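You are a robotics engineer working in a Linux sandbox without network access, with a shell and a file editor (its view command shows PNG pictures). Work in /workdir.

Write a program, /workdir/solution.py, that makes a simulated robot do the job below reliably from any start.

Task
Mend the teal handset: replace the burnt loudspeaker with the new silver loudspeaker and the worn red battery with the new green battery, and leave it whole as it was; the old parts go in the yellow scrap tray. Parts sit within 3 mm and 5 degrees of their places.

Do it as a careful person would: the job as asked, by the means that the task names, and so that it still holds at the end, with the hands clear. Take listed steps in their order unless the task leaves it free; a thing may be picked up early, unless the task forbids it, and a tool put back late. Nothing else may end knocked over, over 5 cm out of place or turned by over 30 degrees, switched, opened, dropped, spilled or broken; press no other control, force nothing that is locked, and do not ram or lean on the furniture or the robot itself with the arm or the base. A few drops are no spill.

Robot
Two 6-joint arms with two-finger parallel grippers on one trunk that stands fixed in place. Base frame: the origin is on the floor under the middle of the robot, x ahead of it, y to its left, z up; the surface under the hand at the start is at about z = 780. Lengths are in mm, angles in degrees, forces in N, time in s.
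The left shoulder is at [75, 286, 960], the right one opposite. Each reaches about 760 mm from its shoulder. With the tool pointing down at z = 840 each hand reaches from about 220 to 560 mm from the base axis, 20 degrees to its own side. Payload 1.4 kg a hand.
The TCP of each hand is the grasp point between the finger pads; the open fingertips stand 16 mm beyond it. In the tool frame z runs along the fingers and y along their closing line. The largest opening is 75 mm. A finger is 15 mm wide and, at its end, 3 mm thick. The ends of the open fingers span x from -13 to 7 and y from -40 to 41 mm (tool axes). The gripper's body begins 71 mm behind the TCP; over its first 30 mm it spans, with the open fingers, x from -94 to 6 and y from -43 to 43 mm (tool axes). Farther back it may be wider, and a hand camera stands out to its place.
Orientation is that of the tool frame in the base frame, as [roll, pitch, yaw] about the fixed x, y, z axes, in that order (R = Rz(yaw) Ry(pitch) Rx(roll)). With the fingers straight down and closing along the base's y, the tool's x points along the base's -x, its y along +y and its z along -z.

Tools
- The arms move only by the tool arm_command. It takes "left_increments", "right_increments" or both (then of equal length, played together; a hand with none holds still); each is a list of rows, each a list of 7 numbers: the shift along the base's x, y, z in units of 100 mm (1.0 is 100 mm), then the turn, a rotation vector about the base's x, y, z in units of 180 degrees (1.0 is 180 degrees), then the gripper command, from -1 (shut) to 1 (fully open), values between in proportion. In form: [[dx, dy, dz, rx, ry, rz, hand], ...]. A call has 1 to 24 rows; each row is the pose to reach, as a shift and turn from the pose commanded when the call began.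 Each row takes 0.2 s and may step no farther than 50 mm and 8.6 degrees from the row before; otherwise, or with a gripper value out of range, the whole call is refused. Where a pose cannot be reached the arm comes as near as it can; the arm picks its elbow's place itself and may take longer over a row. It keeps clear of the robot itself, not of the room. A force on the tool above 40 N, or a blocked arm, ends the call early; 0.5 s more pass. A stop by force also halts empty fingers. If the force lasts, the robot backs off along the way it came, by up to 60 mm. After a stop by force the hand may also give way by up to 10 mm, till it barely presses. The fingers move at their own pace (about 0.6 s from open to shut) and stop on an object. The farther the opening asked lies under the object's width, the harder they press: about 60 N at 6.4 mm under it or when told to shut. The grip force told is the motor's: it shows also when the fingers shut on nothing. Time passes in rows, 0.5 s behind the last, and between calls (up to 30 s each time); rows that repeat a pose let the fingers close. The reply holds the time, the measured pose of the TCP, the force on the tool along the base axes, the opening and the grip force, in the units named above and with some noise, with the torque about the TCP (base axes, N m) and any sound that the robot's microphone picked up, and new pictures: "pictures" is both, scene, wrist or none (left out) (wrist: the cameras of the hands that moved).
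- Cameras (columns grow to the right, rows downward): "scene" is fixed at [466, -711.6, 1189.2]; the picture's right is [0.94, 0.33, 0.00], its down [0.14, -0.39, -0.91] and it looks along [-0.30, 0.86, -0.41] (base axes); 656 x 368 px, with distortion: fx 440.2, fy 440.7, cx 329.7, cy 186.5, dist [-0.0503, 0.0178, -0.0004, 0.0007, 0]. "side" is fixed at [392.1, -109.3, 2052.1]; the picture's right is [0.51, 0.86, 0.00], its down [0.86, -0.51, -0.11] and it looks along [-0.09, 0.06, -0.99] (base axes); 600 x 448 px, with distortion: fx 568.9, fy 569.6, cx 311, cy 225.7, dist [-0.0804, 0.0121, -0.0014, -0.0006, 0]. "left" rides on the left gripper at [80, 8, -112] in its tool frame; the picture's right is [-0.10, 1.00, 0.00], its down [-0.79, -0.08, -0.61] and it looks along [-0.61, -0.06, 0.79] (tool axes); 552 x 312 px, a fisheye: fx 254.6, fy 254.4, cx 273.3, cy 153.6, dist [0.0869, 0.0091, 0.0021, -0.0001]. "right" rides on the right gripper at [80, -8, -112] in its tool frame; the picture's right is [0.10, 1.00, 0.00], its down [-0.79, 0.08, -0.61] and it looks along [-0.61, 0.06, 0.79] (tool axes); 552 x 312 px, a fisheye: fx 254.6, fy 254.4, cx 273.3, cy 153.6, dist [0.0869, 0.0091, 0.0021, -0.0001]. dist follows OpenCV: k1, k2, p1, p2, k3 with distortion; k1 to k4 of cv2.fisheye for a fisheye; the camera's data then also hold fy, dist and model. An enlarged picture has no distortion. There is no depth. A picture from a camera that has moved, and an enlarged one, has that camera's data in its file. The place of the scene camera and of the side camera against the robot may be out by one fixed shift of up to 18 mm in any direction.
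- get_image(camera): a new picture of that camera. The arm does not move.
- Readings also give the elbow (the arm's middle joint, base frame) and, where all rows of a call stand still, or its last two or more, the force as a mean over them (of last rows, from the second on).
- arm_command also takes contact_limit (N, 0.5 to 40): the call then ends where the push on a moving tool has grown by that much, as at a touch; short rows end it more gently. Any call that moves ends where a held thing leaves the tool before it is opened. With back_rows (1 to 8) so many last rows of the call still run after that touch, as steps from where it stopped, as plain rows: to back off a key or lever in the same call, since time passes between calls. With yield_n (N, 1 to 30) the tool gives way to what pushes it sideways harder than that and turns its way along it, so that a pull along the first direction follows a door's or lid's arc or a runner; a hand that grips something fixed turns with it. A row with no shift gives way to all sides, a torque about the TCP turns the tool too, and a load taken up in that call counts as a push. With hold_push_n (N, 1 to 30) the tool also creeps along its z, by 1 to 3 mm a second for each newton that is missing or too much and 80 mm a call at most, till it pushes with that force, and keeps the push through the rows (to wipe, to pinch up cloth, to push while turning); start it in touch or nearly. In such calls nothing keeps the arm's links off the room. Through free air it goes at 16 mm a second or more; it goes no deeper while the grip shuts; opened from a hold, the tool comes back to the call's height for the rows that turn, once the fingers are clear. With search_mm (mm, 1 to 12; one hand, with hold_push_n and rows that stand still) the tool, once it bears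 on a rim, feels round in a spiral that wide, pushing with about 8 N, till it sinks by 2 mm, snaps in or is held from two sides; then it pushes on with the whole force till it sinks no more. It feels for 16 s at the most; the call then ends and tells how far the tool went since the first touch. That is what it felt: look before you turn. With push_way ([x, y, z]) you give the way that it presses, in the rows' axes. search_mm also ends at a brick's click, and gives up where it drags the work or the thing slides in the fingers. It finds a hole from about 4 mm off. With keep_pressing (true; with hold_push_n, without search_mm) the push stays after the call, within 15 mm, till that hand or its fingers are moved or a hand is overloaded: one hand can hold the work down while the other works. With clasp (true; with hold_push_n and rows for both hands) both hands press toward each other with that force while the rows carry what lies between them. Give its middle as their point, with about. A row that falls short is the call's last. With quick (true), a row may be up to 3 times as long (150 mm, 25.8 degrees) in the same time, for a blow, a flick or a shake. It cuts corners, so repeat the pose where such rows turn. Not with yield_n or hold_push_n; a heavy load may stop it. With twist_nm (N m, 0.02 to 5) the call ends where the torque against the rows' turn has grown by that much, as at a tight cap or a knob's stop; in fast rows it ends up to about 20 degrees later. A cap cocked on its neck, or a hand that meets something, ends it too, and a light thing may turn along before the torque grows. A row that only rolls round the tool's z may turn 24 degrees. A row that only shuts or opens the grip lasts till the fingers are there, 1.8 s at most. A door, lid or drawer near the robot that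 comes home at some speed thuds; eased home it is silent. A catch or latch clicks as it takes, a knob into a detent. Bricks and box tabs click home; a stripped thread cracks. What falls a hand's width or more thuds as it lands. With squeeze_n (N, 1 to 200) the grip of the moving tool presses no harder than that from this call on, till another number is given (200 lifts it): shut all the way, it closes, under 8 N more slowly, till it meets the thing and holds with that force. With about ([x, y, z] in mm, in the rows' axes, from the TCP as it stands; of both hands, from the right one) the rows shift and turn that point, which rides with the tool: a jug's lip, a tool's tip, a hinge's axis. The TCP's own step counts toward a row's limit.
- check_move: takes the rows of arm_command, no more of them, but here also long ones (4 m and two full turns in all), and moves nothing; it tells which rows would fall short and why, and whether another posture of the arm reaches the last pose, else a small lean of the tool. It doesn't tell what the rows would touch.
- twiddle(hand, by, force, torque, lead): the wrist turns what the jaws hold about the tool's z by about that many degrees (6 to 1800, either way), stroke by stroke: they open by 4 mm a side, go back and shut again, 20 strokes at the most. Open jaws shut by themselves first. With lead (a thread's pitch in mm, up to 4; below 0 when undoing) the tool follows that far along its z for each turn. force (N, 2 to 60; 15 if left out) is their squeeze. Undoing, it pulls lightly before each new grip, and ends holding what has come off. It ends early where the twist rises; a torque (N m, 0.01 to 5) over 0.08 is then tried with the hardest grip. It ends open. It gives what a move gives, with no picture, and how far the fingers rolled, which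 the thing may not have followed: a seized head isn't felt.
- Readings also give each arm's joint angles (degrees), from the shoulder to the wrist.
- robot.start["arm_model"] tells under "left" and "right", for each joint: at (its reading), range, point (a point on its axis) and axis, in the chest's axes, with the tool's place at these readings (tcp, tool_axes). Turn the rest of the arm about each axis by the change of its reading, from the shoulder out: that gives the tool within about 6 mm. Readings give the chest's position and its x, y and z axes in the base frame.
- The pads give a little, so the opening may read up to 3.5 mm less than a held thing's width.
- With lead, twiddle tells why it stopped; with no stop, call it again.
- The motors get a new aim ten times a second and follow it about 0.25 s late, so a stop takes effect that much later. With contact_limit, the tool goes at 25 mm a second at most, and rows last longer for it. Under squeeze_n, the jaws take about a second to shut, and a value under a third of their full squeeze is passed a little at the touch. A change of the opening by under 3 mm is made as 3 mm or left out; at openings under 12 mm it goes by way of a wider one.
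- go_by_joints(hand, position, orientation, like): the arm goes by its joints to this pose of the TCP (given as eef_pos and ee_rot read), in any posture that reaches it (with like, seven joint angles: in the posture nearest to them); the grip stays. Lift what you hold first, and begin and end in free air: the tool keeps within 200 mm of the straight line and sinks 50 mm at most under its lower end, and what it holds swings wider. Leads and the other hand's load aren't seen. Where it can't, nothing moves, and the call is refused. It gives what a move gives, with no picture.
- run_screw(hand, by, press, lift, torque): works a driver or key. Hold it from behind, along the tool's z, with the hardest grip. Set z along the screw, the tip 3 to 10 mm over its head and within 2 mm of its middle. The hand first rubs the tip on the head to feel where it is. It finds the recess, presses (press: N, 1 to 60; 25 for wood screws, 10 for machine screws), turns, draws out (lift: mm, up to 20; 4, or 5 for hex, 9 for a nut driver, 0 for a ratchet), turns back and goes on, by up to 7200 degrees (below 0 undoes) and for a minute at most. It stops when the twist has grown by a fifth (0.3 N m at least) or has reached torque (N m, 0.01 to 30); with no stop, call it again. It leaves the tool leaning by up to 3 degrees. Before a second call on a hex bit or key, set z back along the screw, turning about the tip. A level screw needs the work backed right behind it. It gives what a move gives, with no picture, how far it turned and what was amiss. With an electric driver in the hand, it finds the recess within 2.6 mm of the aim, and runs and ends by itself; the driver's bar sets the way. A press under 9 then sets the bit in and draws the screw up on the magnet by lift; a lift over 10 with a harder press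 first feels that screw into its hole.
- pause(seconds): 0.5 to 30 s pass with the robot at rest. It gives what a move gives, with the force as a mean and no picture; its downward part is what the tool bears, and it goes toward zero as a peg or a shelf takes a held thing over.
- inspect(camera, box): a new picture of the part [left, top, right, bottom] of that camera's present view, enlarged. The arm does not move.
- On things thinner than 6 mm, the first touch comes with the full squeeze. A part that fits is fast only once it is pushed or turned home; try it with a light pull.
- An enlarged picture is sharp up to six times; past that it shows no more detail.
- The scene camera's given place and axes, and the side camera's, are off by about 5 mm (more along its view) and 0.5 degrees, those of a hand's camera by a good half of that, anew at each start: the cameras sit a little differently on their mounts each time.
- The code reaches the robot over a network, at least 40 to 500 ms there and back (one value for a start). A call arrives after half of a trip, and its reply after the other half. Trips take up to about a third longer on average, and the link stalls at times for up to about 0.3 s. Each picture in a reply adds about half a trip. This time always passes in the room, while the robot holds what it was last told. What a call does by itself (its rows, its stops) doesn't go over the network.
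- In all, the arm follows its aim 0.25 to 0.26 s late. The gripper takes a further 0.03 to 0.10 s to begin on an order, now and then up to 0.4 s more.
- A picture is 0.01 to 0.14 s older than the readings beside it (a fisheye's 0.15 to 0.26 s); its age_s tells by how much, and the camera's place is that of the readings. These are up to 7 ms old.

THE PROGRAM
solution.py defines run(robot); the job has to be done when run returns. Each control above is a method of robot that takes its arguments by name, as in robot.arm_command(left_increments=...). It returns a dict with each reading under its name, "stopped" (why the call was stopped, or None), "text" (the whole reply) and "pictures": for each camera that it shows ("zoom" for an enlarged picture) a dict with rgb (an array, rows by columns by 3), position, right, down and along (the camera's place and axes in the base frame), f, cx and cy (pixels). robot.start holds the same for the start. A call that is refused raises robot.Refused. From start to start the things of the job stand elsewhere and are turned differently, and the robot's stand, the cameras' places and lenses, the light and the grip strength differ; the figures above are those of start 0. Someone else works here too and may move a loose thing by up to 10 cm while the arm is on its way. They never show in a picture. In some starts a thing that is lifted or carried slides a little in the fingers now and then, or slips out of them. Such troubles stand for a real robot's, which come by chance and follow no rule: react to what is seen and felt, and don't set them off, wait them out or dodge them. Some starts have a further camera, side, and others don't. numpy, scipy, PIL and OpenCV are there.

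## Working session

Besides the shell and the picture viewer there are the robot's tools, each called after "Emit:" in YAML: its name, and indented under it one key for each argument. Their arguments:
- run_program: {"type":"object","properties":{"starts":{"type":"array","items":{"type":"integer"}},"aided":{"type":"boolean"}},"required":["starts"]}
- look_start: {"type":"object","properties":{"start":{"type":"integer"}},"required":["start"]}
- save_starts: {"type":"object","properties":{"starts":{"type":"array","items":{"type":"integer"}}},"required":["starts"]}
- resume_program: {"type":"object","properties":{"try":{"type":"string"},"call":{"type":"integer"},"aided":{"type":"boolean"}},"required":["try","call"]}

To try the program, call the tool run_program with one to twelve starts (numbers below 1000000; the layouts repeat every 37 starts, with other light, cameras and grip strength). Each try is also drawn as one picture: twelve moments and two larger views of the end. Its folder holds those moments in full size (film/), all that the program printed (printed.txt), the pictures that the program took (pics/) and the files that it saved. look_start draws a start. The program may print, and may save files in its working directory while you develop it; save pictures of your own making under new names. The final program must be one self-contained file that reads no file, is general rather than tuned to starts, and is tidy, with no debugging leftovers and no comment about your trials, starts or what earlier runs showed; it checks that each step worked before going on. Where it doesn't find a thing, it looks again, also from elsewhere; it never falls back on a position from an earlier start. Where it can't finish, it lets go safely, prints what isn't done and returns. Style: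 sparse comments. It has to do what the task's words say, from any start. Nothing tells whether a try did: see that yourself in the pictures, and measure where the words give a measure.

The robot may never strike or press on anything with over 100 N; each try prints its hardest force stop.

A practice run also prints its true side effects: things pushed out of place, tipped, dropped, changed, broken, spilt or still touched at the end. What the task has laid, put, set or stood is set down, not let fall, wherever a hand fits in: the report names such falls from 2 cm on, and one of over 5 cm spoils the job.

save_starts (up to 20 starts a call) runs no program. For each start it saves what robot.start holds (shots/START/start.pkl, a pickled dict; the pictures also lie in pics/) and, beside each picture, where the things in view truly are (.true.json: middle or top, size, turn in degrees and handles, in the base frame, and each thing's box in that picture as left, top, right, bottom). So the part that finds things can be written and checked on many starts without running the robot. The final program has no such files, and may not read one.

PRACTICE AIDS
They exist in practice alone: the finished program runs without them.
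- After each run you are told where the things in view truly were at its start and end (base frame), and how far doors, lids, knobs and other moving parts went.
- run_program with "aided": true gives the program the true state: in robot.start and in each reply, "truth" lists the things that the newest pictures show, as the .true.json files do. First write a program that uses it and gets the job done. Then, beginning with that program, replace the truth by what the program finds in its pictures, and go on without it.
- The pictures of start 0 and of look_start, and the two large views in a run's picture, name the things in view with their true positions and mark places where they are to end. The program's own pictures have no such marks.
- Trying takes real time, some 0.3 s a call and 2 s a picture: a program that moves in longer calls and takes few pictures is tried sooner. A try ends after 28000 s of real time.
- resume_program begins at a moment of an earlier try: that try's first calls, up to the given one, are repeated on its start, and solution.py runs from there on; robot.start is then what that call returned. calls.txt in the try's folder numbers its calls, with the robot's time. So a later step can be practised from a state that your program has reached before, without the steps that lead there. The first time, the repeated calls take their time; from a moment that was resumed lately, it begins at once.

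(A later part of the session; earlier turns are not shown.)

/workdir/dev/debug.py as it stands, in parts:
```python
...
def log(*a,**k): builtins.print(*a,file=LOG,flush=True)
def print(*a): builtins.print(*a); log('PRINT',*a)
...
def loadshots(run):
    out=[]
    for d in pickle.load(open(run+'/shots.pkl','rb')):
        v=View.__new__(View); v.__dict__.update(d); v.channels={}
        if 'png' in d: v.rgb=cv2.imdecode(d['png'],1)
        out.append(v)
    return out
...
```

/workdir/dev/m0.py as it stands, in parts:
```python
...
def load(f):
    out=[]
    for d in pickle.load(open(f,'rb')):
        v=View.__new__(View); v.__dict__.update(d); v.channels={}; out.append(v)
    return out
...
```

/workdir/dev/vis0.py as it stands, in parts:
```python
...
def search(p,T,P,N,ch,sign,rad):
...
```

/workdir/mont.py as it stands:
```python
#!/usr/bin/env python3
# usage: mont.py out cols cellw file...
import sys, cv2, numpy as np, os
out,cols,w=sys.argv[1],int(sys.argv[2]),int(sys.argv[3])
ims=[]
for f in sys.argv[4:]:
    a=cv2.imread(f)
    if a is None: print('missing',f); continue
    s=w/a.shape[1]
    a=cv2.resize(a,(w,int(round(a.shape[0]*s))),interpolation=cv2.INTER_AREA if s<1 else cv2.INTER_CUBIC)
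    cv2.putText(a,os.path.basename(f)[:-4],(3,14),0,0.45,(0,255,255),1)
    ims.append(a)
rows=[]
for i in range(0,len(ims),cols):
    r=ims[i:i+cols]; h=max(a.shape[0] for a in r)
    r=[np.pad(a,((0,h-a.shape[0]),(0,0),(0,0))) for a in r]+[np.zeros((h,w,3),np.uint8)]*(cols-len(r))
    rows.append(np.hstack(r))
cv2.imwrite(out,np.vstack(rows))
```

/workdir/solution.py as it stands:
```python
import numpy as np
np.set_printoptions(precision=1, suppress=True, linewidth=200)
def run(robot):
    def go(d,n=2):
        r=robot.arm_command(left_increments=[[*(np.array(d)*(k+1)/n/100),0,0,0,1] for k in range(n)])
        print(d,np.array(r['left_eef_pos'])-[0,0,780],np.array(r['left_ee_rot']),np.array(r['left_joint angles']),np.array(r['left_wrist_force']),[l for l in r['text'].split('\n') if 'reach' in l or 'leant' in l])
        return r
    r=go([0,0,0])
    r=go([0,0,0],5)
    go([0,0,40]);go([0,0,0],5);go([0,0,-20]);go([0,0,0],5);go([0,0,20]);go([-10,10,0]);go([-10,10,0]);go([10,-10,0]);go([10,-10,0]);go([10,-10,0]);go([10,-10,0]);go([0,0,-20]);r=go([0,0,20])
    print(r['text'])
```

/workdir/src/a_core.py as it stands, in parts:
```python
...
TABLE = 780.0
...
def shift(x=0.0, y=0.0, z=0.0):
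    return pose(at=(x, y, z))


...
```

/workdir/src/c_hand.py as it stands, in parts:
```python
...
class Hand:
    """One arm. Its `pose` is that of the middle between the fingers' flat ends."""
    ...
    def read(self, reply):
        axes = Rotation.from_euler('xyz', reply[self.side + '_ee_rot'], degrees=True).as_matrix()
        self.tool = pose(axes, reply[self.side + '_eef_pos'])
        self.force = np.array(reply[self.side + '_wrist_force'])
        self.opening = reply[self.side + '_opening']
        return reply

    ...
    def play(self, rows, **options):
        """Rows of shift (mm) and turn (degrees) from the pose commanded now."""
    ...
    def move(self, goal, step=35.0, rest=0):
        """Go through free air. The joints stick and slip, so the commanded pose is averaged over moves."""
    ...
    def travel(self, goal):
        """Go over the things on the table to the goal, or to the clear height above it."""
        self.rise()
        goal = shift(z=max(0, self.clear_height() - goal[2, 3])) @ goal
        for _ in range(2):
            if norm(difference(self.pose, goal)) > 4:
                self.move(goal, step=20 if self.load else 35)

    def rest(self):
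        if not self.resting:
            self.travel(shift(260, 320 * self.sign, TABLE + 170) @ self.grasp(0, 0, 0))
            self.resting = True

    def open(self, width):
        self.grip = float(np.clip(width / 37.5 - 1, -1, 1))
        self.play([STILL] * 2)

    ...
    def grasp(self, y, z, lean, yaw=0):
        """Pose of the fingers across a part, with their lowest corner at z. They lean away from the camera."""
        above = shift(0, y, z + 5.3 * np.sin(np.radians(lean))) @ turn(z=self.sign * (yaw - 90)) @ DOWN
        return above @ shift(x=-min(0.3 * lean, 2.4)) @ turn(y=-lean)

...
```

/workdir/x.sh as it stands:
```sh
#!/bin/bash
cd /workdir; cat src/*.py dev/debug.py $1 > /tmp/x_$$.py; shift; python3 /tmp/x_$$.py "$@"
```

Emit:
resume_program:
  try: "037_start2"
  call: 53

```text
start 2: the program ran to its end; ended at 64 s after 15 calls; force stops 2, the hardest at 40 N; side effects: none; picture: runs/039_start2/film.png
truly, at the start (base frame, mm): silver loudspeaker middle [507.0, -185.0, 797.0], turned -70.0 degrees; green battery middle [527.0, -239.0, 797.0], turned -70.0 degrees; teal handset middle [460.0, 0.0, 797.0], turned -90.0 degrees; inner frame middle [460.0, 0.0, 805.0], turned -90.0 degrees; teal cover middle [460.0, 0.0, 809.0], turned -90.0 degrees; yellow scrap tray top [455.0, 190.0, 784.0], turned -90.0 degrees; yellow scrap tray middle [455.0, 190.0, 790.0], turned -90.0 degrees; steel phone holder middle [460.0, 0.0, 789.0], turned -90.0 degrees; speaker board middle [575.0, 0.0, 781.0], turned -90.0 degrees; soldering iron middle [615.0, 126.0, 811.0], turned 0.0 degrees; iron rest middle [615.0, 135.0, 800.0], turned -90.0 degrees; spares block middle [513.0, -220.0, 787.0], turned -70.0 degrees
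truly, at the end (base frame, mm): silver loudspeaker middle [507.0, -185.0, 797.0], turned -70.0 degrees; green battery middle [527.0, -239.0, 797.0], turned -70.0 degrees; teal handset middle [460.0, 0.0, 797.0], turned -90.0 degrees; inner frame middle [460.0, 0.0, 805.0], turned -90.0 degrees; teal cover middle [460.0, 0.0, 809.0], turned -90.0 degrees; yellow scrap tray top [455.0, 190.0, 784.0], turned -90.0 degrees; steel phone holder middle [460.0, 0.0, 789.0], turned -90.0 degrees; speaker board middle [575.0, 0.0, 781.0], turned -90.0 degrees; soldering iron middle [615.0, 126.0, 811.0], turned 0.0 degrees; iron rest middle [615.0, 135.0, 800.0], turned -90.0 degrees; spares block middle [513.0, -220.0, 787.0], turned -70.0 degrees; yellow scrap tray middle [455.0, 190.0, 790.0], turned -90.0 degrees; brass wool middle [725.0, 100.0, 794.0]; brass wool pot middle [725.0, 100.0, 795.0], turned -90.0 degrees; new speaker middle [775.0, -15.0, 782.0], turned -90.0 degrees; spare battery middle [772.0, -75.0, 782.0], turned 94.0 degrees
  5.6 -3.5] []
[-10, 10, 0] [433.5   5.3 119.2] [178.9   5.3  90.8] [ 41.1  54.8   0.   42.   78.8  86.8 -47.9] [ 4.9 -4.8  0.3] []
[-10, 10, 0] [421.2  16.7 122.1] [179.3   4.8  90.9] [ 41.   49.3   0.   51.5  75.5  86.8 -47.9] [ 3.5 -3.5 -0.2] []
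[10, -10, 0] [430.8   6.7 121.5] [179.1   5.   90.8] [ 41.2  54.3   0.   42.4  79.2  86.8 -47.9] [-5.3  5.1 -0.7] []
[10, -10, 0] [473.4 -30.7 124.2] [171.4  11.7  89.6] [ 41.2  62.6   0.   26.5  76.8  86.8 -47.9] [-5.8  4.2 -3.3] []
[10, -10, 0] [483.1 -39.7 122.2] [169.3  13.5  89.1] [ 41.2  63.6   0.   25.2  74.3  86.9 -47.9] [-5.4  4.7 -4. ] ['left hand out of reach, approached as far as the arm can: row 1 (row 1: joint 4 at its end (1 is at the shoulder); short by 5.0 mm and 0.0 degrees)']
[10, -10, 0] [492.7 -48.6 120.9] [167.3  15.1  88.6] [ 41.3  65.    0.   23.4  72.2  86.9 -47.9] [-23.7  19.7 -13.4] ['left hand out of reach, approached as far as the arm can: row 1 (row 1: joint 4 at its end (1 is at the shoulder); short by 6.0 mm and 0.0 degrees)']
[0, 0, -20] [495.5 -49.4 116.7] [166.6  15.2  88.6] [ 41.3  64.3   0.   25.8  69.9  87.2 -47.9] [ 2.4 -2.9  1. ] []
[0, 0, 20] [487.7 -42.2 102.1] [169.4  12.9  89.3] [ 41.2  65.7   0.   25.8  72.1  87.2 -47.9] [ 0.8 -0.9 -2.9] ["left hand out of reach, approached as far as the arm can: row 2 (row 2: the arm can't take that pose from this posture; short by 11.0 mm and 0.0 degrees)"]
t: 63.6
left_eef_pos: [487.7, -42.2, 882.1]
left_ee_rot: [169.4, 12.9, 89.3]
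left_wrist_force: [0.8, -0.9, -2.9]
left_wrist_torque: [0.05, 0.03, -0.04]
left_opening: 74.9
left_finger_force: 0.0
left_joint angles: [41.2, 65.7, 0.0, 25.8, 72.1, 87.2, -47.9]
left_elbow: [255.9, 127.9, 1069.0]
left hand out of reach, approached as far as the arm can: row 2 (row 2: the arm can't take that pose from this posture; short by 11.0 mm and 0.0 degrees)
right_eef_pos: [263.0, -316.2, 966.4]
right_ee_rot: [-179.4, 0.0, -90.5]
right_wrist_force: [1.0, 0.0, 0.1]
right_wrist_torque: [-0.02, 0.01, 0.01]
right_opening: 0.0
right_finger_force: 43.8
right_joint angles: [7.9, -15.2, 0.0, 120.8, 73.9, 90.1, -81.6]
right_elbow: [11.0, -307.1, 1215.0]
left joints allow a turn about the tool's z of: [70.0, -10.0]
chest position: [-0.1, -0.2, 960.0]
chest axes: [[1.0, 0.0, 0.0], [0.0, 1.0, 0.0], [0.0, 0.0, 1.0]]
stops so far: 3, the hardest at 40 N
stopped in row 2 (left hand): the force on the tool passed its limit at 40 N (the readings are from after the stop); the commanded pose is now the measured one
```

```bash
cd /workdir && ls runs/037_start2/film runs/037_start1/film runs/037_start3/film | head -60; cat > /tmp/lay.py <<'E'
import json,glob
for s in range(24):
    T={}
    for f in glob.glob(f'/workdir/shots/{s}/pics/*.true.json')+glob.glob(f'/workdir/shots/{s}/*.true.json'):
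        d=json.load(open(f)); d=d if isinstance(d,list) else d.get('things',d)
        for t in d:
            if 'centre' in t or 'middle' in t: T[t['name']]=t
    g=lambda n:(T[n].get('centre') or T[n].get('middle'))[:2] if n in T else None
    print(s,g('steel phone holder'),g('green battery'),g('silver loudspeaker'),T.get('green battery',{}).get('yaw',T.get('green battery',{}).get('turn')))
E
python3 /tmp/lay.py
```

```text
runs/037_start1/film:
00_0s.png
01_11s.png
02_30s.png
03_43s.png
04_55s.png
05_67s.png
06_79s.png
07_90s.png
08_99s.png
09_111s.png
10_129s.png
11_142s.png

runs/037_start2/film:
00_0s.png
01_7s.png
02_12s.png
03_25s.png
04_32s.png
05_38s.png
06_43s.png
07_49s.png
08_54s.png
09_65s.png
10_73s.png
11_73s.png

runs/037_start3/film:
00_0s.png
01_18s.png
02_41s.png
03_60s.png
04_79s.png
05_96s.png
06_121s.png
07_146s.png
08_172s.png
09_206s.png
10_258s.png
11_291s.png
0 [360.0, 0.0] [389.0, -238.0] [360.0, -188.0] -60.0
1 [510.0, 100.0] [557.0, -141.0] [569.0, -84.0] -102.0
2 [460.0, 0.0] [527.0, -239.0] [507.0, -185.0] -70.0
3 [410.0, -50.0] [441.0, -290.0] [430.0, -233.0] -80.0
4 [360.0, -50.0] [290.0, -279.0] [282.0, -222.0] -82.0
5 [410.0, 0.0] [322.0, -241.0] [348.0, -190.0] -117.0
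6 [410.0, 0.0] [414.0, -242.0] [398.0, -186.0] -73.0
7 [410.0, 50.0] [396.0, -195.0] [410.0, -139.0] -104.0
8 [510.0, 50.0] [481.0, -160.0] [467.0, -104.0] -76.0
9 [360.0, 100.0] [293.0, -141.0] [268.0, -89.0] -65.0
10 [360.0, 0.0] [300.0, -229.0] [314.0, -173.0] -105.0
11 [460.0, 50.0] [496.0, -181.0] [489.0, -123.0] -82.0
12 [460.0, 100.0] [466.0, -112.0] [442.0, -59.0] -65.0
13 [460.0, -50.0] [545.0, -288.0] [538.0, -230.0] -84.0
14 [360.0, 100.0] [416.0, -117.0] [429.0, -60.0] -103.0
15 [460.0, -50.0] [542.0, -294.0] [537.0, -236.0] -86.0
16 [410.0, -50.0] [477.0, -269.0] [455.0, -215.0] -67.0
17 [360.0, -50.0] [279.0, -268.0] [302.0, -215.0] -113.0
18 [410.0, 100.0] [333.0, -133.0] [360.0, -82.0] -118.0
19 [410.0, 50.0] [373.0, -177.0] [343.0, -127.0] -59.0
20 [460.0, 0.0] [391.0, -212.0] [370.0, -158.0] -69.0
21 [460.0, 0.0] [547.0, -232.0] [520.0, -181.0] -62.0
22 [410.0, -100.0] [482.0, -334.0] [461.0, -280.0] -69.0
23 [460.0, 100.0] [412.0, -115.0] [409.0, -57.0] -87.0
```

```bash
cd /workdir && python3 mont.py /tmp/m.png 2 656 runs/037_start2/film/06_43s.png runs/037_start1/film/03_43s.png runs/037_start1/film/04_55s.png runs/037_start3/film/02_41s.png
```

```text
(no output)
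```

View /tmp/m.png

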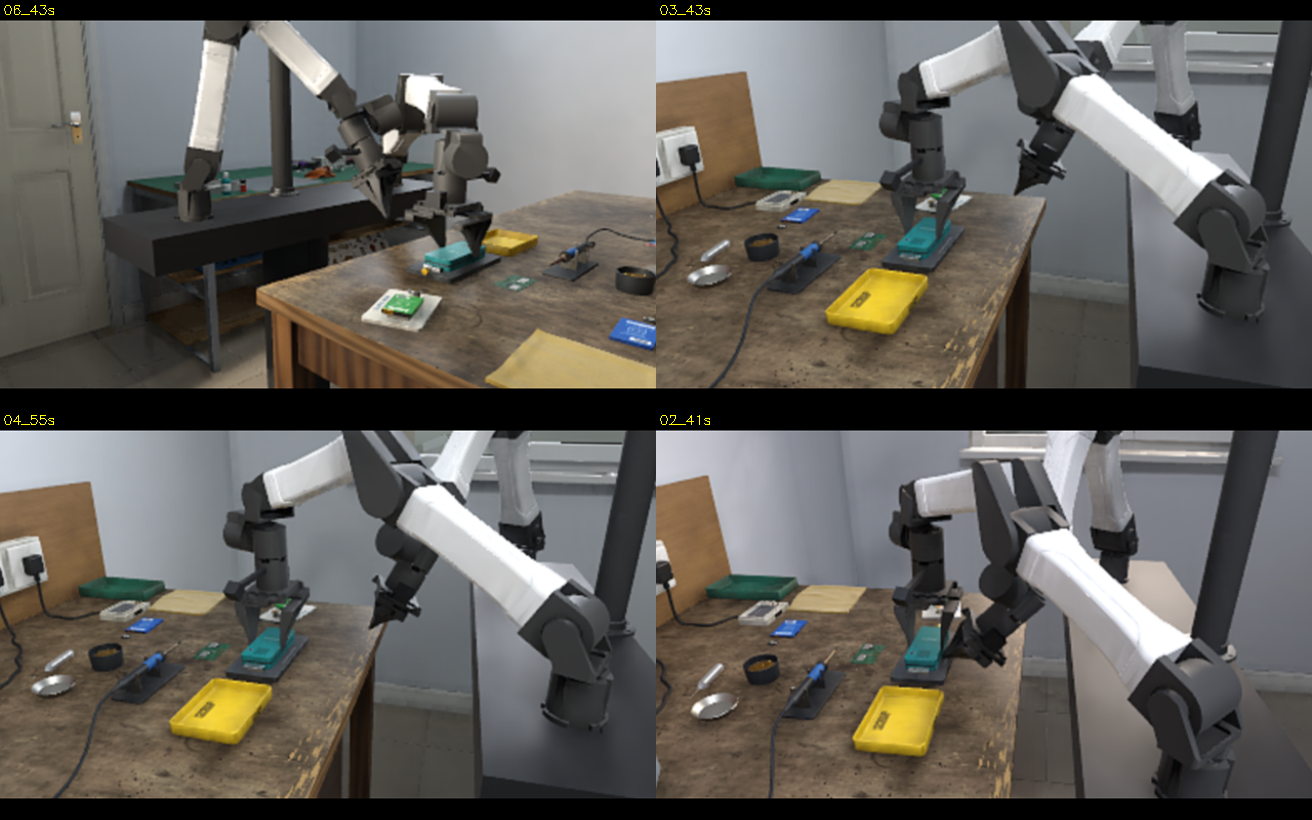

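```bash
cd /workdir && python3 - <<'E'
import re,glob
for f in sorted(glob.glob('runs/0[23]*/log.txt')):
    L=open(f).read().split('\n')
    for i,l in enumerate(L):
        if 'heard: pop' in l or 'heard: snap' in l:
            fs=[]
            for m in L[max(0,i-6):i+1]:
                g=re.search(r'-> \[([^\]]*)\] F \[([^\]]*)\]',m)
                if g: fs.append('%s@%s'%(g.group(2).split()[2],g.group(1).split()[2]))
            print(f[5:16],'pop ' if 'pop' in l else 'snap',re.search(r'op (\S+)',l).group(1),' '.join(fs))
E
grep -n "silver" runs/037_start5/log.txt | cut -c1-170 | head -30
```

```text
181:  * install c137 silver loudspeaker
182:  * take c137 right silver loudspeaker 2
183:  * find c137 silver loudspeaker 
186:      see v41 c140 r silver_loudspeaker 1.00 56 at [ 349.51 -190.05   16.14] [ -0.73   0.66 -25.3 ] moved [2.13 0.71 5.49]
188:      see v42 c142 r silver_loudspeaker 1.00 56 at [ 349.45 -191.37   16.79] [ -0.96   0.83 -25.3 ] moved [ 0.5  -1.23  0.63]
190:      see v43 c144 r silver_loudspeaker 1.00 56 at [ 349.19 -191.65   17.6 ] [ -1.3    0.57 -25.29] moved [-0.13 -0.38  0.8 ]
192:      see v44 c146 r silver_loudspeaker 1.00 56 at [ 349.48 -190.76   16.8 ] [ -0.76   0.32 -25.29] moved [-0.11  0.95 -0.78]
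194:      see v45 c148 r silver_loudspeaker 1.00 56 at [ 349.14 -189.91   16.38] [ -0.52   0.07 -25.29] moved [-0.67  0.63 -0.42]
197:      see v46 c151 r silver_loudspeaker 1.00 56 at [ 350.08 -190.19   48.21] [ -0.09  -0.   -25.19] moved [1.28 0.42 0.63]
200:      see v47 c153 r silver_loudspeaker 1.00 56 at [412.13  38.23  48.83] [-0.18  0.26  2.11] moved [ 0.25 -0.9  -0.38]
202:  * insert c154 right silver loudspeaker
204:      see v49 c156 r silver_loudspeaker 1.00 56 at [411.27  43.17  34.4 ] [ 0.32 -0.16  2.3 ] moved [-0.55  0.45 -0.23]
206:    misfit silver loudspeaker [-0.16 -0.97 10.7   0.09 -0.02  0.2 ] F [-0.8 -1.2 -0.4] held [ 0.1  41.86 20.08]
208:      see v51 c159 r silver_loudspeaker 1.00 56 at [411.38  43.07  28.81] [ 0.27 -0.15  2.2 ] moved [-0.11 -0.49  0.12]
210:    misfit silver loudspeaker [-0.09 -0.9   5.29  0.06  0.01  0.13] F [0.6 0.3 0.6] held [ 0.21 42.35 19.96]
212:      see v53 c162 r silver_loudspeaker 1.00 56 at [412.38  44.5   28.45] [ 0.57 -0.25  2.19] moved [ 0.48  0.09 -0.37]
214:    misfit silver loudspeaker [ 0.75  0.66  4.86  0.39 -0.13  0.11] F [-2.1 -3.3 -0.3] held [-0.28 42.26 20.32]
216:      see v55 c165 r silver_loudspeaker 1.00 56 at [410.47  43.6   27.4 ] [-0.15  0.08  1.91] moved [-0.33 -0.05 -0.07]
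218:    misfit silver loudspeaker [-1.8  -0.63  2.87 -0.44  0.3  -0.13] F [ 5.8  5.  -0.8] held [ 0.05 42.31 20.39]
220:      see v57 c168 r silver_loudspeaker 1.00 56 at [411.76  43.94  28.65] [-0.02 -0.08  1.9 ] moved [-0.27 -0.4  -0.05]
222:    misfit silver loudspeaker [-0.26  0.3   4.58 -0.28  0.05 -0.1 ] F [ 4.3  4.6 -0.9] held [ 0.32 42.72 20.44]
224:      see v59 c171 r silver_loudspeaker 1.00 56 at [412.03  44.97  24.24] [ 1.99 -0.8   1.9 ] moved [0.71 1.81 0.88]
226:    misfit silver loudspeaker [-0.1   1.65  0.71  1.75 -0.68 -0.07] F [2.1 2.7 1.4] held [-0.43 40.8  19.6 ]
228:      see v61 c174 r silver_loudspeaker 1.00 56 at [412.93  44.83  24.38] [ 2.13 -1.03  1.9 ] moved [-0.53 -0.08 -0.06]
230:    misfit silver loudspeaker [ 1.15  1.47  0.96  1.85 -1.   -0.07] F [-2.2 -2.3  0.4] held [ 0.1  40.86 19.66]
233:      see v63 c178 r silver_loudspeaker 1.00 56 at [411.44  42.4   33.46] [ 0.74 -0.18  1.92] moved [ 0.    0.35 -0.27]
235:    misfit silver loudspeaker [ 0.05 -1.13  9.62  0.55 -0.12 -0.15] F [ 1.1  0.6 -0.9] held [ 0.1  40.5  19.93]
237:      see v65 c181 r silver_loudspeaker 1.00 56 at [411.27  43.41  30.65] [ 0.3  -0.11  2.02] moved [0.05 0.21 0.37]
239:    misfit silver loudspeaker [ 0.15 -0.14  7.6   0.22 -0.17 -0.07] F [-0.2 -0.7  1.2] held [ 0.05 40.3  19.56]
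241:      see v67 c184 r silver_loudspeaker 1.00 56 at [411.72  43.26  23.59] [-0.04  0.13  2.02] moved [ 0.09 -0.2   0.05]Traceback (most recent call last):
  File "<stdin>", line 10, in <module>
AttributeError: 'NoneType' object has no attribute 'group'
```

```bash
cd /workdir && sed -n '/STEP 10/,/STEP 11/p' runs/037_start3/log.txt | grep -v "see v" | cut -c1-170 | head -60; for s in 3 4 5 6; do echo $s; grep "see v" runs/037_start$s/log.txt | awk '$6<0.88{print $2,$5,$6,$7}' | tr '\n' ';'; echo; grep -c . runs/037_start$s/log.txt; tail -1 runs/037_start$s/log.txt; grep "correct\|tips" runs/037_start$s/log.txt; done
```

```text
STEP 10 call 230
  * install c230 green battery
  * take c230 right green battery 0
  * find c230 green battery 
        c231 l t225 n12 [-150.7  358.5   84.2] -> [257.8 316.  188.4] F [1.1 0.  1.2] op 74.8
        c232 r t226 n6 [179.7  27.  -84.7] -> [ 437.4 -291.7  101.4] F [ 3.  -1.   0.1] op 75.0
        c234 r t228 n3 [  1.4   0.9 -43.2] -> [ 439.3 -291.8   58.7] F [-3.7  0.3 -0.8] op 51.5
        c236 r t229 n3 [ -0.6  -0.6 -18.5] -> [ 438.4 -291.9   40.8] F [-0.5  0.1  1. ] op 51.5
        c238 r t231 n5 [ -0.8   0.1 -12. ] -> [ 438.2 -291.4   28.3] F [ 0.5  0.1 -0.4] op 51.5
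        c240 r t232 n3 [0. 0. 0.] -> [ 437.3 -291.4   27.7] F [-0.2  0.1 -0.5] op 41.2
        c241 r t234 n4 [-0.7  0.1 32. ] -> [ 436.5 -291.4   58.2] F [ 1.1 -0.3 -1.2] op 41.2
  * carry_over c242 right handset 
        c243 r t237 n12 [-28.2 231.8   0.3] -> [409.5 -58.5  60. ] F [-4.  -2.4 -0.8] op 40.9
  * insert c245 right green battery
        c246 r t238 n3 [-1.1 -3.1 -4.5] -> [407.9 -61.7  54.5] F [0.6 0.8 0.7] op 40.9
    misfit green battery [-0.8   0.85 15.62  0.11 -0.05  0.37] F [0.6 0.8 0.7] held [ 0.25 -8.92 24.05]
        c249 r t240 n3 [ 0.8 -0.4 -5.7] -> [409.1 -61.4  50. ] F [-2.7 -1.1 -0.8] op 40.9
    misfit green battery [ 0.46  0.64 11.46  0.14  0.07  0.09] F [-2.7 -1.1 -0.8] held [ 0.4  -8.5  23.86]
        c252 r t242 n6 [ 0.  0. -8.] -> [409.1 -62.4  42.1] F [-2.1 -1.4 -0.9] op 40.9
    misfit green battery [ 0.38 -0.36  3.32  0.17 -0.23 -0.14] F [-2.1 -1.4 -0.9] held [ 0.48 -8.87 24.24]
        c255 r t244 n5 [ 0.  0. -6.] -> [408.6 -62.3  39.5] F [-0.8  0.   6.8] op 40.9
        c256 r t245 n2 [0. 0. 0.] -> [412.  -61.7  39.8] F [2.8 2.1 8.6] op 52.0
        c257 r t246 n2 [ 3.2  0.4 49.7] -> [411.5 -62.   83. ] F [ 1.9  1.3 -1. ] op 52.0
  * seat c257 green battery
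  * find c257 green battery 
        c258 r t249 n10 [-153.1 -256.5  100.8] -> [ 258.2 -317.5  185.1] F [ 1.   0.7 -0.9] op 52.0
        c259 l t252 n12 [ 149.2 -380.4  -83.6] -> [404.9 -64.5 104.5] F [-3.9  4.6 -0.9] op 74.8
    misfit green battery [ 1.84 -1.95  1.41 -0.65 -0.29 -0.24] F [-3.9  4.6 -0.9]  
PRINT Trying again: the green battery does not lie in its seat.
  * let_go c262
  * install c262 green battery
  * find c262 green battery 
    misfit green battery [ 0.38 -0.43 -0.44 -0.47  0.11 -0.23] F [-3.9  4.6 -0.9]  
  * seat c265 green battery
  * find c265 green battery 
    misfit green battery [ 0.37 -0.46 -0.52 -0.48  0.09 -0.23] F [-3.9  4.6 -0.9]  
    misfit green battery [ 0.37 -0.45 -0.49 -0.49  0.13 -0.24] F [-3.9  4.6 -0.9]  
STEP 11 call 270
3
v71 handset 0.87 114;v92 handset 0.85 213;v94 handset 0.85 212;
423
real time 312.13524103164673 calls 315 pictures 127
    correct right bend [ 1.96  0.69 -0.  ] offset [0.   0.   2.32]
      tips v2 0.98 [-0.09  3.82  1.52]
    correct left bend [2.54 1.8  4.07] offset [11.41  0.49 -3.88]
      tips v6 1.00 [-0.9  -1.8   0.22]
4
v41 scrap_tray 0.85 109;v89 handset 0.84 211;
415
real time 370.2509045600891 calls 313 pictures 124
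    correct right bend [ 2.59 -2.21  0.05] offset [0.   0.   0.46]
      tips v2 1.00 [-2.6   4.29  3.12]
    correct left bend [-1.04  1.38 -7.25] offset [ 3.96  4.86 -4.54]
      tips v6 1.00 [-2.92  1.05 -1.27]
5
v3 green_battery 0.53 81;v3 green_battery 0.51 79;v79 inner_frame 0.84 168;v83 inner_frame 0.85 171;v85 inner_frame 0.84 167;v101 handset 0.87 217;
444
real time 363.7234721183777 calls 334 pictures 138
    correct right bend [ 0.55  1.31 -0.01] offset [ 0.    0.   -0.74]
      tips v2 0.98 [ 0.18 -1.04  0.56]
    correct left bend [-1.55 -1.64 -1.31] offset [-4.52 -3.17 -6.31]
      tips v8 0.93 [-0.59 -0.71 -3.52]
6
v7 scrap_tray 0.34 33;v102 handset 0.80 187;v104 handset 0.86 212;v106 handset 0.81 201;
457
real time 446.58883476257324 calls 353 pictures 140
    correct right bend [ 0.45  0.48 -0.  ] offset [ 0.   -0.    1.24]
      tips v2 1.00 [-0.88 -2.06  4.31]
    correct left bend [ 1.4  -3.53 -0.39] offset [-5.19 11.62  0.42]
      tips v6 0.93 [-4.16  0.32  7.29]
```

```bash
cd /workdir && cat > /tmp/v.py <<'E'
S=loadshots('/workdir/runs/037_start5')
ims=[]
for v in S:
    if 'loudspeaker' in (getattr(v,'thing','') or ''):
        ims.append((v.n,v.thing,v.rgb))
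print([(n,t) for n,t,_ in ims])
pick=[i for i in ims if i[0] in (41,44,45,47,59,67)]+ims[-2:]+ims[:1]
for k,(n,t,rgb) in enumerate(pick): cv2.imwrite('/tmp/s%d_%d.png'%(k,n),rgb[...,::-1])
E
rm -f /tmp/s?_*.png; ./x.sh /tmp/v.py | head -1; python3 mont.py /tmp/m.png 3 420 /tmp/s?_*.png
python3 - <<'E'
import re,glob
for f in sorted(glob.glob('/workdir/runs/0[3]*/log.txt')):
    L=open(f).read().split('\n')
    for i,l in enumerate(L):
        if ('heard: pop' in l or 'heard: snap' in l) and ' op ' in l:
            fs=[]
            for m in L[max(0,i-6):i+1]:
                g=re.search(r'-> \[([^\]]*)\] F \[([^\]]*)\]',m)
                if g: fs.append('%s@%s'%(g.group(2).split()[2],g.group(1).split()[2]))
            print(f[14:25],'pop ' if 'pop' in l else 'snap',re.search(r' op (\S+)',l).group(1),' '.join(fs))
E
grep -n "see v" runs/037_start3/log.txt | sed -n '/c260/,/c265/p' | cut -c1-170
```

```text
[(36, 'burnt_loudspeaker'), (37, 'burnt_loudspeaker'), (40, 'burnt_loudspeaker'), (41, 'silver_loudspeaker'), (42, 'silver_loudspeaker'), (43, 'silver_loudspeaker'), (44, 'silver_loudspeaker'), (45, 'silver_loudspeaker'), (46, 'silver_loudspeaker'), (47, 'silver_loudspeaker'), (49, 'silver_loudspeaker'), (51, 'silver_loudspeaker'), (53, 'silver_loudspeaker'), (55, 'silver_loudspeaker'), (57, 'silver_loudspeaker'), (59, 'silver_loudspeaker'), (61, 'silver_loudspeaker'), (63, 'silver_loudspeaker'), (65, 'silver_loudspeaker'), (67, 'silver_loudspeaker'), (69, 'silver_loudspeaker'), (70, 'silver_loudspeaker'), (72, 'silver_loudspeaker')]
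034_start0/ pop  54.0 11.8@20.3 15.7@19.3 19.4@18.5 -1.8@42.3 -6.4@42.9 -10.4@43.4 -0.9@49.7
034_start0/ pop  48.6 19.@18.9 -2.1@42.3 -6.3@42.8 -10.4@43.2 -13.9@43.5 -16.9@44.1 -1.1@53.7
036_start0/ snap 0.0 5.9@40.3 8.3@39.8 11.5@39.1 16.4@39. 18.9@38. 24.2@37.4 25.@35.5
036_start0/ snap 0.0 0.4@51.8 6.9@50.6 8.3@50. 13.1@49.4 17.2@48.6 21.5@48.1 21.4@46.8
037_start1/ pop  54.0 -15.4@43.8 -15.3@45.9 -15.8@47.2 -16.4@51.9 10.3@44.6
037_start3/ pop  53.8 5.6@19.6 7.1@18.6 13.4@17.6 15.3@16.7 18.2@15.7 0.3@45.3 0.4@49.7
037_start3/ pop  48.5 7.1@19.4 7.8@18.4 14.4@17.5 17.8@16.3 -2.8@46.1 -5.3@46.6 -0.3@52.6
037_start3/ snap 0.0 1.2@44.1 2.4@43.2 7.7@42.7 10.5@42. 14.2@41.2 16.3@40.4 18.7@39.
037_start3/ snap 0.0 -1.@71.7 0.8@57.6 0.9@54.6 4.9@53.9 8.8@52.7 11.5@52.4 14.@51.
037_start4/ pop  54.0 7.5@22.2 11.2@21.6 15.4@20.6 20.@19.9 -3.4@44.1 -7.9@44.8 -0.8@50.1
037_start4/ pop  48.6 11.3@21.9 15.9@21. 20.1@20.3 -3.@44.3 -5.1@45. -9.5@45.4 -1.3@51.3
037_start4/ snap 0.0 2.1@43.6 7.1@43.3 7.4@42.4 11.2@41.9 15.4@41.2 19.@40.6 20.9@39.2
037_start4/ snap 0.0 -1.2@67.5 -0.1@57.2 4.1@53.8 6.8@53.3 9.8@52.8 11.7@51.1
037_start5/ pop  54.1 9.2@25.2 12.3@24.5 16.2@23.6 -3.7@43.4 -4.9@43.9 -10.2@44.5 0.@51.1
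037_start5/ pop  48.7 9.2@25.9 11.9@25.1 14.7@24.4 18.4@23.4 -3.5@43.8 -5.6@44.3 0.1@49.3
037_start5/ snap 0.0 0.7@42.9 4.@42.2 10.3@41.7 10.7@41.2 15.1@40.4 19.3@39.8 22.@38.5
037_start5/ snap 0.0 3.6@53. 7.@52.5 9.9@51.9 12.6@51.2 16.4@50.6 18.1@50.1 21.5@48.7
037_start6/ pop  54.0 15.7@20.5 19.2@19.6 -3.4@48.2 -3.3@48.6 -7.3@48.9 -14.@49.6 -1.8@56.8
037_start6/ pop  48.5 8.5@23.3 11.4@22.3 13.4@21.5 17.@20.7 -5.4@48.5 -7.8@49. -0.1@56.2
037_start6/ snap 0.0 2.4@47. 5.5@46.5 5.@45.9 10.9@45.7 14.@44.9 18.6@44.2 19.8@42.9
037_start6/ snap 0.0 6.1@56.6 9.6@56.6 12.5@55.7 14.4@55.2 16.8@54.7 21.5@54.1 22.5@52.8
341:      see v97 c260 l green_battery 0.96 148 at [408.99 -61.47  29.29] [-0.16  0.   -2.56] moved [ 1.1  -1.48  0.41]
342:      see v98 c261 l green_battery 0.96 148 at [409.7  -60.93  29.86] [-0.38 -0.18 -2.53] moved [0.68 0.57 0.57]
343:      see v99 c262 l handset 0.98 220 at [409.98 -55.05  18.96] [ 0.27  0.1  -2.28] moved [-0.19  0.76  0.37]
349:      see v100 c263 l green_battery 0.95 147 at [408.15 -59.22  27.89] [-0.14  0.1  -2.56] moved [-1.63  1.65 -1.95]
350:      see v101 c264 l green_battery 0.95 147 at [408.19 -59.19  27.97] [-0.14  0.16 -2.54] moved [0.04 0.03 0.08]
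351:      see v102 c265 l handset 1.00 233 at [409.86 -54.88  18.9 ] [ 0.33  0.03 -2.31] moved [-0.12  0.16 -0.07]
```

View /tmp/m.png

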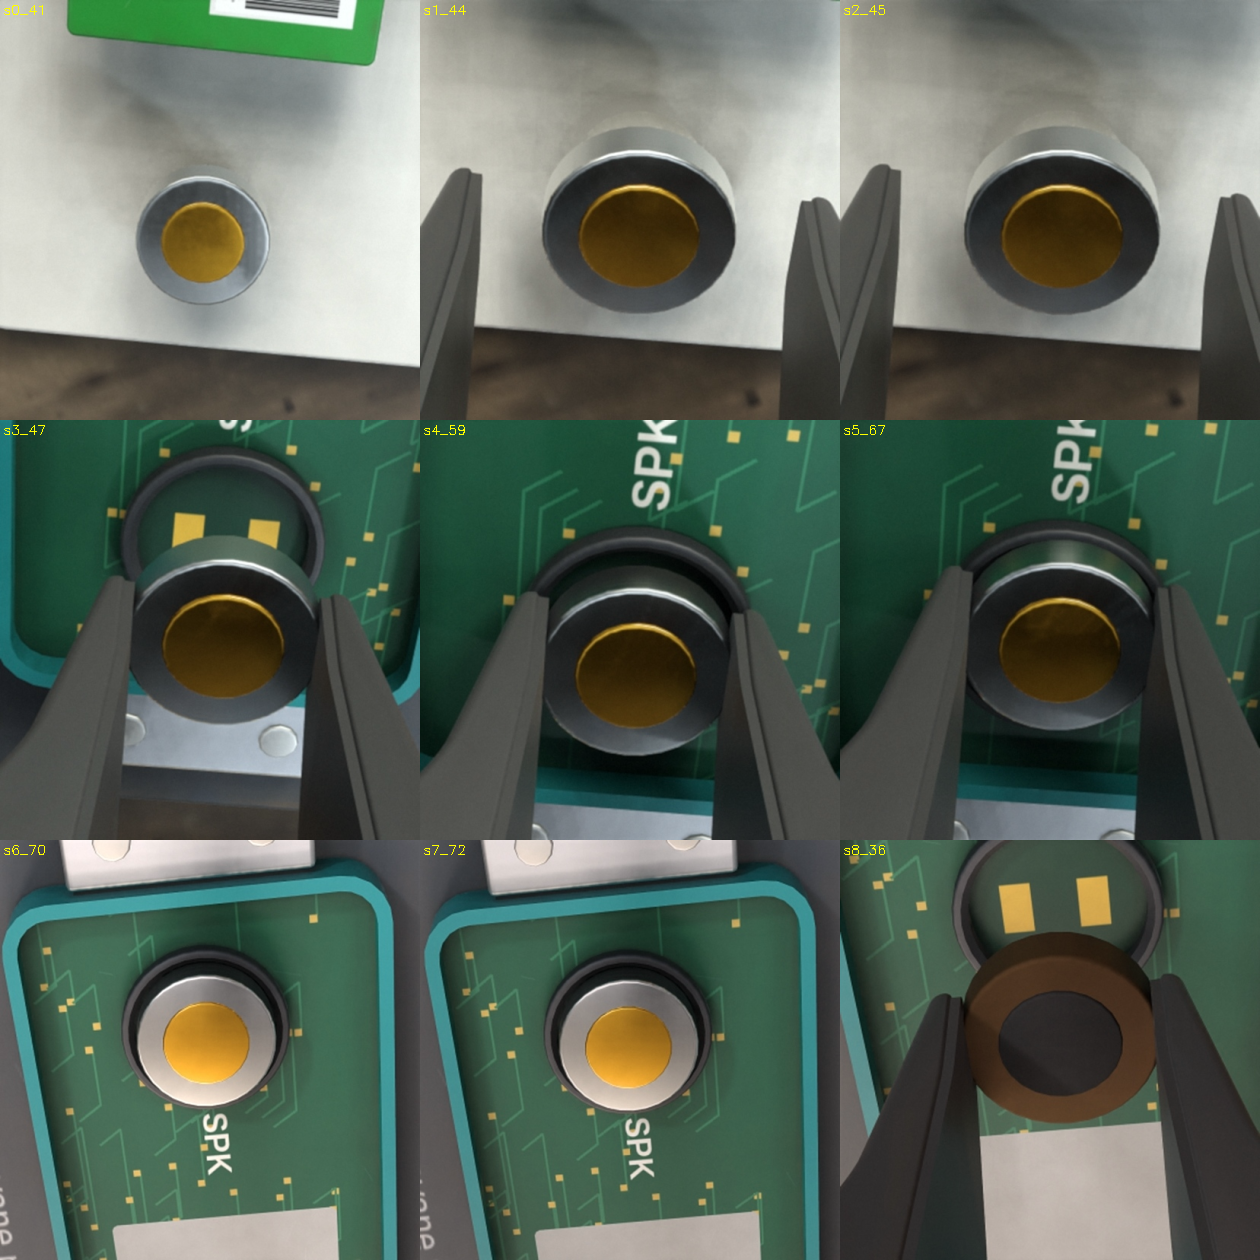

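```bash
cd /workdir && cat > /tmp/sweep.py <<'E'

def run(robot):
    f=open('log.txt','w')
    h=Hand(robot,'left'); o=Hand(robot,'right'); o.rest()
    u=np.array([0.753,-0.657,0])
    for z in (60,120):
        start=shift(60+u[0]*430,300+u[1]*430,TABLE+z)@h.grasp(0,0,0)
        h.travel(start); h.move(start); h.move(start)
        p0=h.tool[:3,3].copy(); c=0
        for k in list(range(1,15))+list(range(13,5,-1)):
            d=(k-c)*4; c=k
            r=h.play([np.r_[u*d,0,0,0]]*2)
            e=h.tool[:3,3]-p0-u*4*k
            builtins.print(z,430+4*k,'err r %.1f z %.1f'%(e@u,e[2]),np.array(r['left_joint angles'])[[1,3,4]],'sum %.1f'%np.array(r['left_joint angles'])[[1,3,4]].sum(),'F %.1f'%(h.force@u),[l[60:130] for l in r['text'].split('\n') if 'reach' in l or 'stopped' in l],file=f,flush=True)
            if r['stopped']: break
E
(cat src/a_core.py src/b_models.py src/c_hand.py; echo "import builtins; np.set_printoptions(precision=1,suppress=True)"; cat /tmp/sweep.py) > solution.py
```

```text
(no output)
```

Emit:
run_program:
  starts: [2]

```text
start 2: the program ran to its end; ended at 52 s after 52 calls; force stops 0; side effects: none; picture: runs/040_start2/film.png
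truly, at the start (base frame, mm): silver loudspeaker middle [507.0, -185.0, 797.0], turned -70.0 degrees; green battery middle [527.0, -239.0, 797.0], turned -70.0 degrees; teal handset middle [460.0, 0.0, 797.0], turned -90.0 degrees; inner frame middle [460.0, 0.0, 805.0], turned -90.0 degrees; teal cover middle [460.0, 0.0, 809.0], turned -90.0 degrees; yellow scrap tray top [455.0, 190.0, 784.0], turned -90.0 degrees; yellow scrap tray middle [455.0, 190.0, 790.0], turned -90.0 degrees; steel phone holder middle [460.0, 0.0, 789.0], turned -90.0 degrees; speaker board middle [575.0, 0.0, 781.0], turned -90.0 degrees; soldering iron middle [615.0, 126.0, 811.0], turned 0.0 degrees; iron rest middle [615.0, 135.0, 800.0], turned -90.0 degrees; spares block middle [513.0, -220.0, 787.0], turned -70.0 degrees
truly, at the end (base frame, mm): silver loudspeaker middle [507.0, -185.0, 797.0], turned -70.0 degrees; green battery middle [527.0, -239.0, 797.0], turned -70.0 degrees; teal handset middle [460.0, 0.0, 797.0], turned -90.0 degrees; inner frame middle [460.0, 0.0, 805.0], turned -90.0 degrees; teal cover middle [460.0, 0.0, 809.0], turned -90.0 degrees; yellow scrap tray top [455.0, 190.0, 784.0], turned -90.0 degrees; steel phone holder middle [460.0, 0.0, 789.0], turned -90.0 degrees; yellow scrap tray middle [455.0, 190.0, 790.0], turned -90.0 degrees; speaker board middle [575.0, 0.0, 781.0], turned -90.0 degrees; soldering iron middle [615.0, 126.0, 811.0], turned 0.0 degrees; iron rest middle [615.0, 135.0, 800.0], turned -90.0 degrees; spares block middle [513.0, -220.0, 787.0], turned -70.0 degrees; brass wool middle [725.0, 100.0, 794.0]; brass wool pot middle [725.0, 100.0, 795.0], turned -90.0 degrees; new speaker middle [775.0, -15.0, 782.0], turned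 -90.0 degrees; screw dish middle [745.0, 200.0, 787.0], turned -90.0 degrees
```

```bash
cd /workdir && cat runs/040_start2/log.txt
```

```text
60 434 err r 0.4 z -0.9 [47.8 65.4 66.8] sum 180.0 F -3.5 []
60 438 err r 0.4 z -0.4 [48.9 63.4 67.7] sum 180.0 F -2.8 []
60 442 err r 0.2 z -1.6 [50.  61.7 68.3] sum 180.0 F -3.1 []
60 446 err r 0.6 z -0.9 [51.2 59.4 69.4] sum 180.0 F -3.5 []
60 450 err r 1.4 z -0.4 [52.7 56.6 70.8] sum 180.1 F -3.3 []
60 454 err r 1.2 z -0.8 [53.9 54.4 71.7] sum 180.0 F -4.0 []
60 458 err r 1.1 z -0.9 [55.2 52.1 72.7] sum 180.0 F -3.7 []
60 462 err r 0.4 z -0.6 [56.4 49.6 74. ] sum 180.0 F -4.0 []
60 466 err r 0.5 z -0.4 [58.  46.6 75.3] sum 179.9 F -4.0 []
60 470 err r 0.9 z -0.7 [59.6 43.6 76.7] sum 179.9 F -4.0 []
60 474 err r 0.0 z -0.6 [60.8 41.3 77.6] sum 179.7 F -4.4 []
60 478 err r 0.7 z -1.3 [62.8 37.7 79.1] sum 179.6 F -5.2 []
60 482 err r 14.9 z -2.5 [65.1 33.2 78. ] sum 176.3 F -6.8 []
60 486 err r 40.5 z -3.1 [68.4 26.7 75.1] sum 170.2 F -8.8 []
60 482 err r 19.8 z -4.3 [66.  31.8 77.7] sum 175.5 F 5.9 []
60 478 err r 4.4 z -2.5 [63.4 36.6 79. ] sum 179.0 F 4.7 []
60 474 err r -1.8 z -2.1 [61.  41.3 78. ] sum 180.3 F 4.9 []
60 470 err r -1.7 z -2.3 [59.4 44.5 76.5] sum 180.4 F 4.4 []
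60 466 err r -1.2 z -2.6 [57.9 47.4 75.1] sum 180.4 F 3.8 []
60 462 err r -0.9 z -1.9 [56.5 49.8 74. ] sum 180.3 F 4.4 []
60 458 err r -1.2 z -2.2 [55.  52.7 72.6] sum 180.3 F 3.7 []
60 454 err r -1.1 z -2.0 [53.7 55.2 71.5] sum 180.4 F 3.9 []
120 434 err r 2.2 z 1.0 [46.4 53.9 79.2] sum 179.5 F -2.8 []
120 438 err r 2.1 z 1.3 [47.8 51.5 80.3] sum 179.6 F -4.2 []
120 442 err r 2.2 z 1.2 [49.2 48.8 81.5] sum 179.5 F -0.1 []
120 446 err r 5.4 z -0.1 [50.7 46.4 81.6] sum 178.7 F -3.6 []
120 450 err r 12.8 z 0.2 [52.2 43.4 81.3] sum 176.9 F -4.3 []
120 454 err r 22.4 z -0.3 [54.2 39.8 80.7] sum 174.7 F -6.9 []
120 458 err r 30.7 z -1.1 [56.  36.6 80. ] sum 172.6 F -6.1 []
120 462 err r 38.4 z -1.7 [57.6 33.6 79.2] sum 170.4 F -6.4 []
120 466 err r 34.5 z -1.7 [57.7 33.6 79.2] sum 170.5 F -7.5 ['w 1 (row 1: joint 4 at its end (1 is at the shoulder); short by 6.0 mm']
120 470 err r 29.3 z -2.6 [57.7 33.8 79.4] sum 170.9 F 3.8 []
120 474 err r 24.6 z -4.1 [57.7 34.  79.4] sum 171.1 F -2.6 ['w 1 (row 1: joint 4 at its end (1 is at the shoulder); short by 5.0 mm']
120 478 err r 29.0 z -2.6 [58.6 32.1 78.7] sum 169.4 F -8.2 []
120 482 err r 25.0 z -2.6 [58.6 32.1 78.7] sum 169.4 F -7.2 ['w 1 (row 1: joint 4 at its end (1 is at the shoulder); short by 6.0 mm']
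120 486 err r 22.8 z -5.8 [59.2 31.6 78.5] sum 169.3 F 1.4 []
120 482 err r 16.5 z -5.1 [57.8 34.1 79.3] sum 171.2 F 3.3 []
120 478 err r 6.9 z -4.1 [55.8 37.6 80.1] sum 173.5 F -0.5 []
120 474 err r -1.1 z -4.8 [54.2 40.7 80.8] sum 175.7 F 3.5 []
120 470 err r -9.7 z -4.0 [52.4 44.  81.3] sum 177.7 F 2.4 []
120 466 err r -15.8 z -3.0 [50.8 47.  81.4] sum 179.2 F 4.2 []
120 462 err r -16.3 z -3.3 [49.3 49.7 80.3] sum 179.3 F 3.4 []
120 458 err r -16.5 z -3.4 [47.9 52.2 79.2] sum 179.3 F 3.7 []
120 454 err r -16.2 z -2.8 [46.2 55.1 77.8] sum 179.1 F 6.4 []
```

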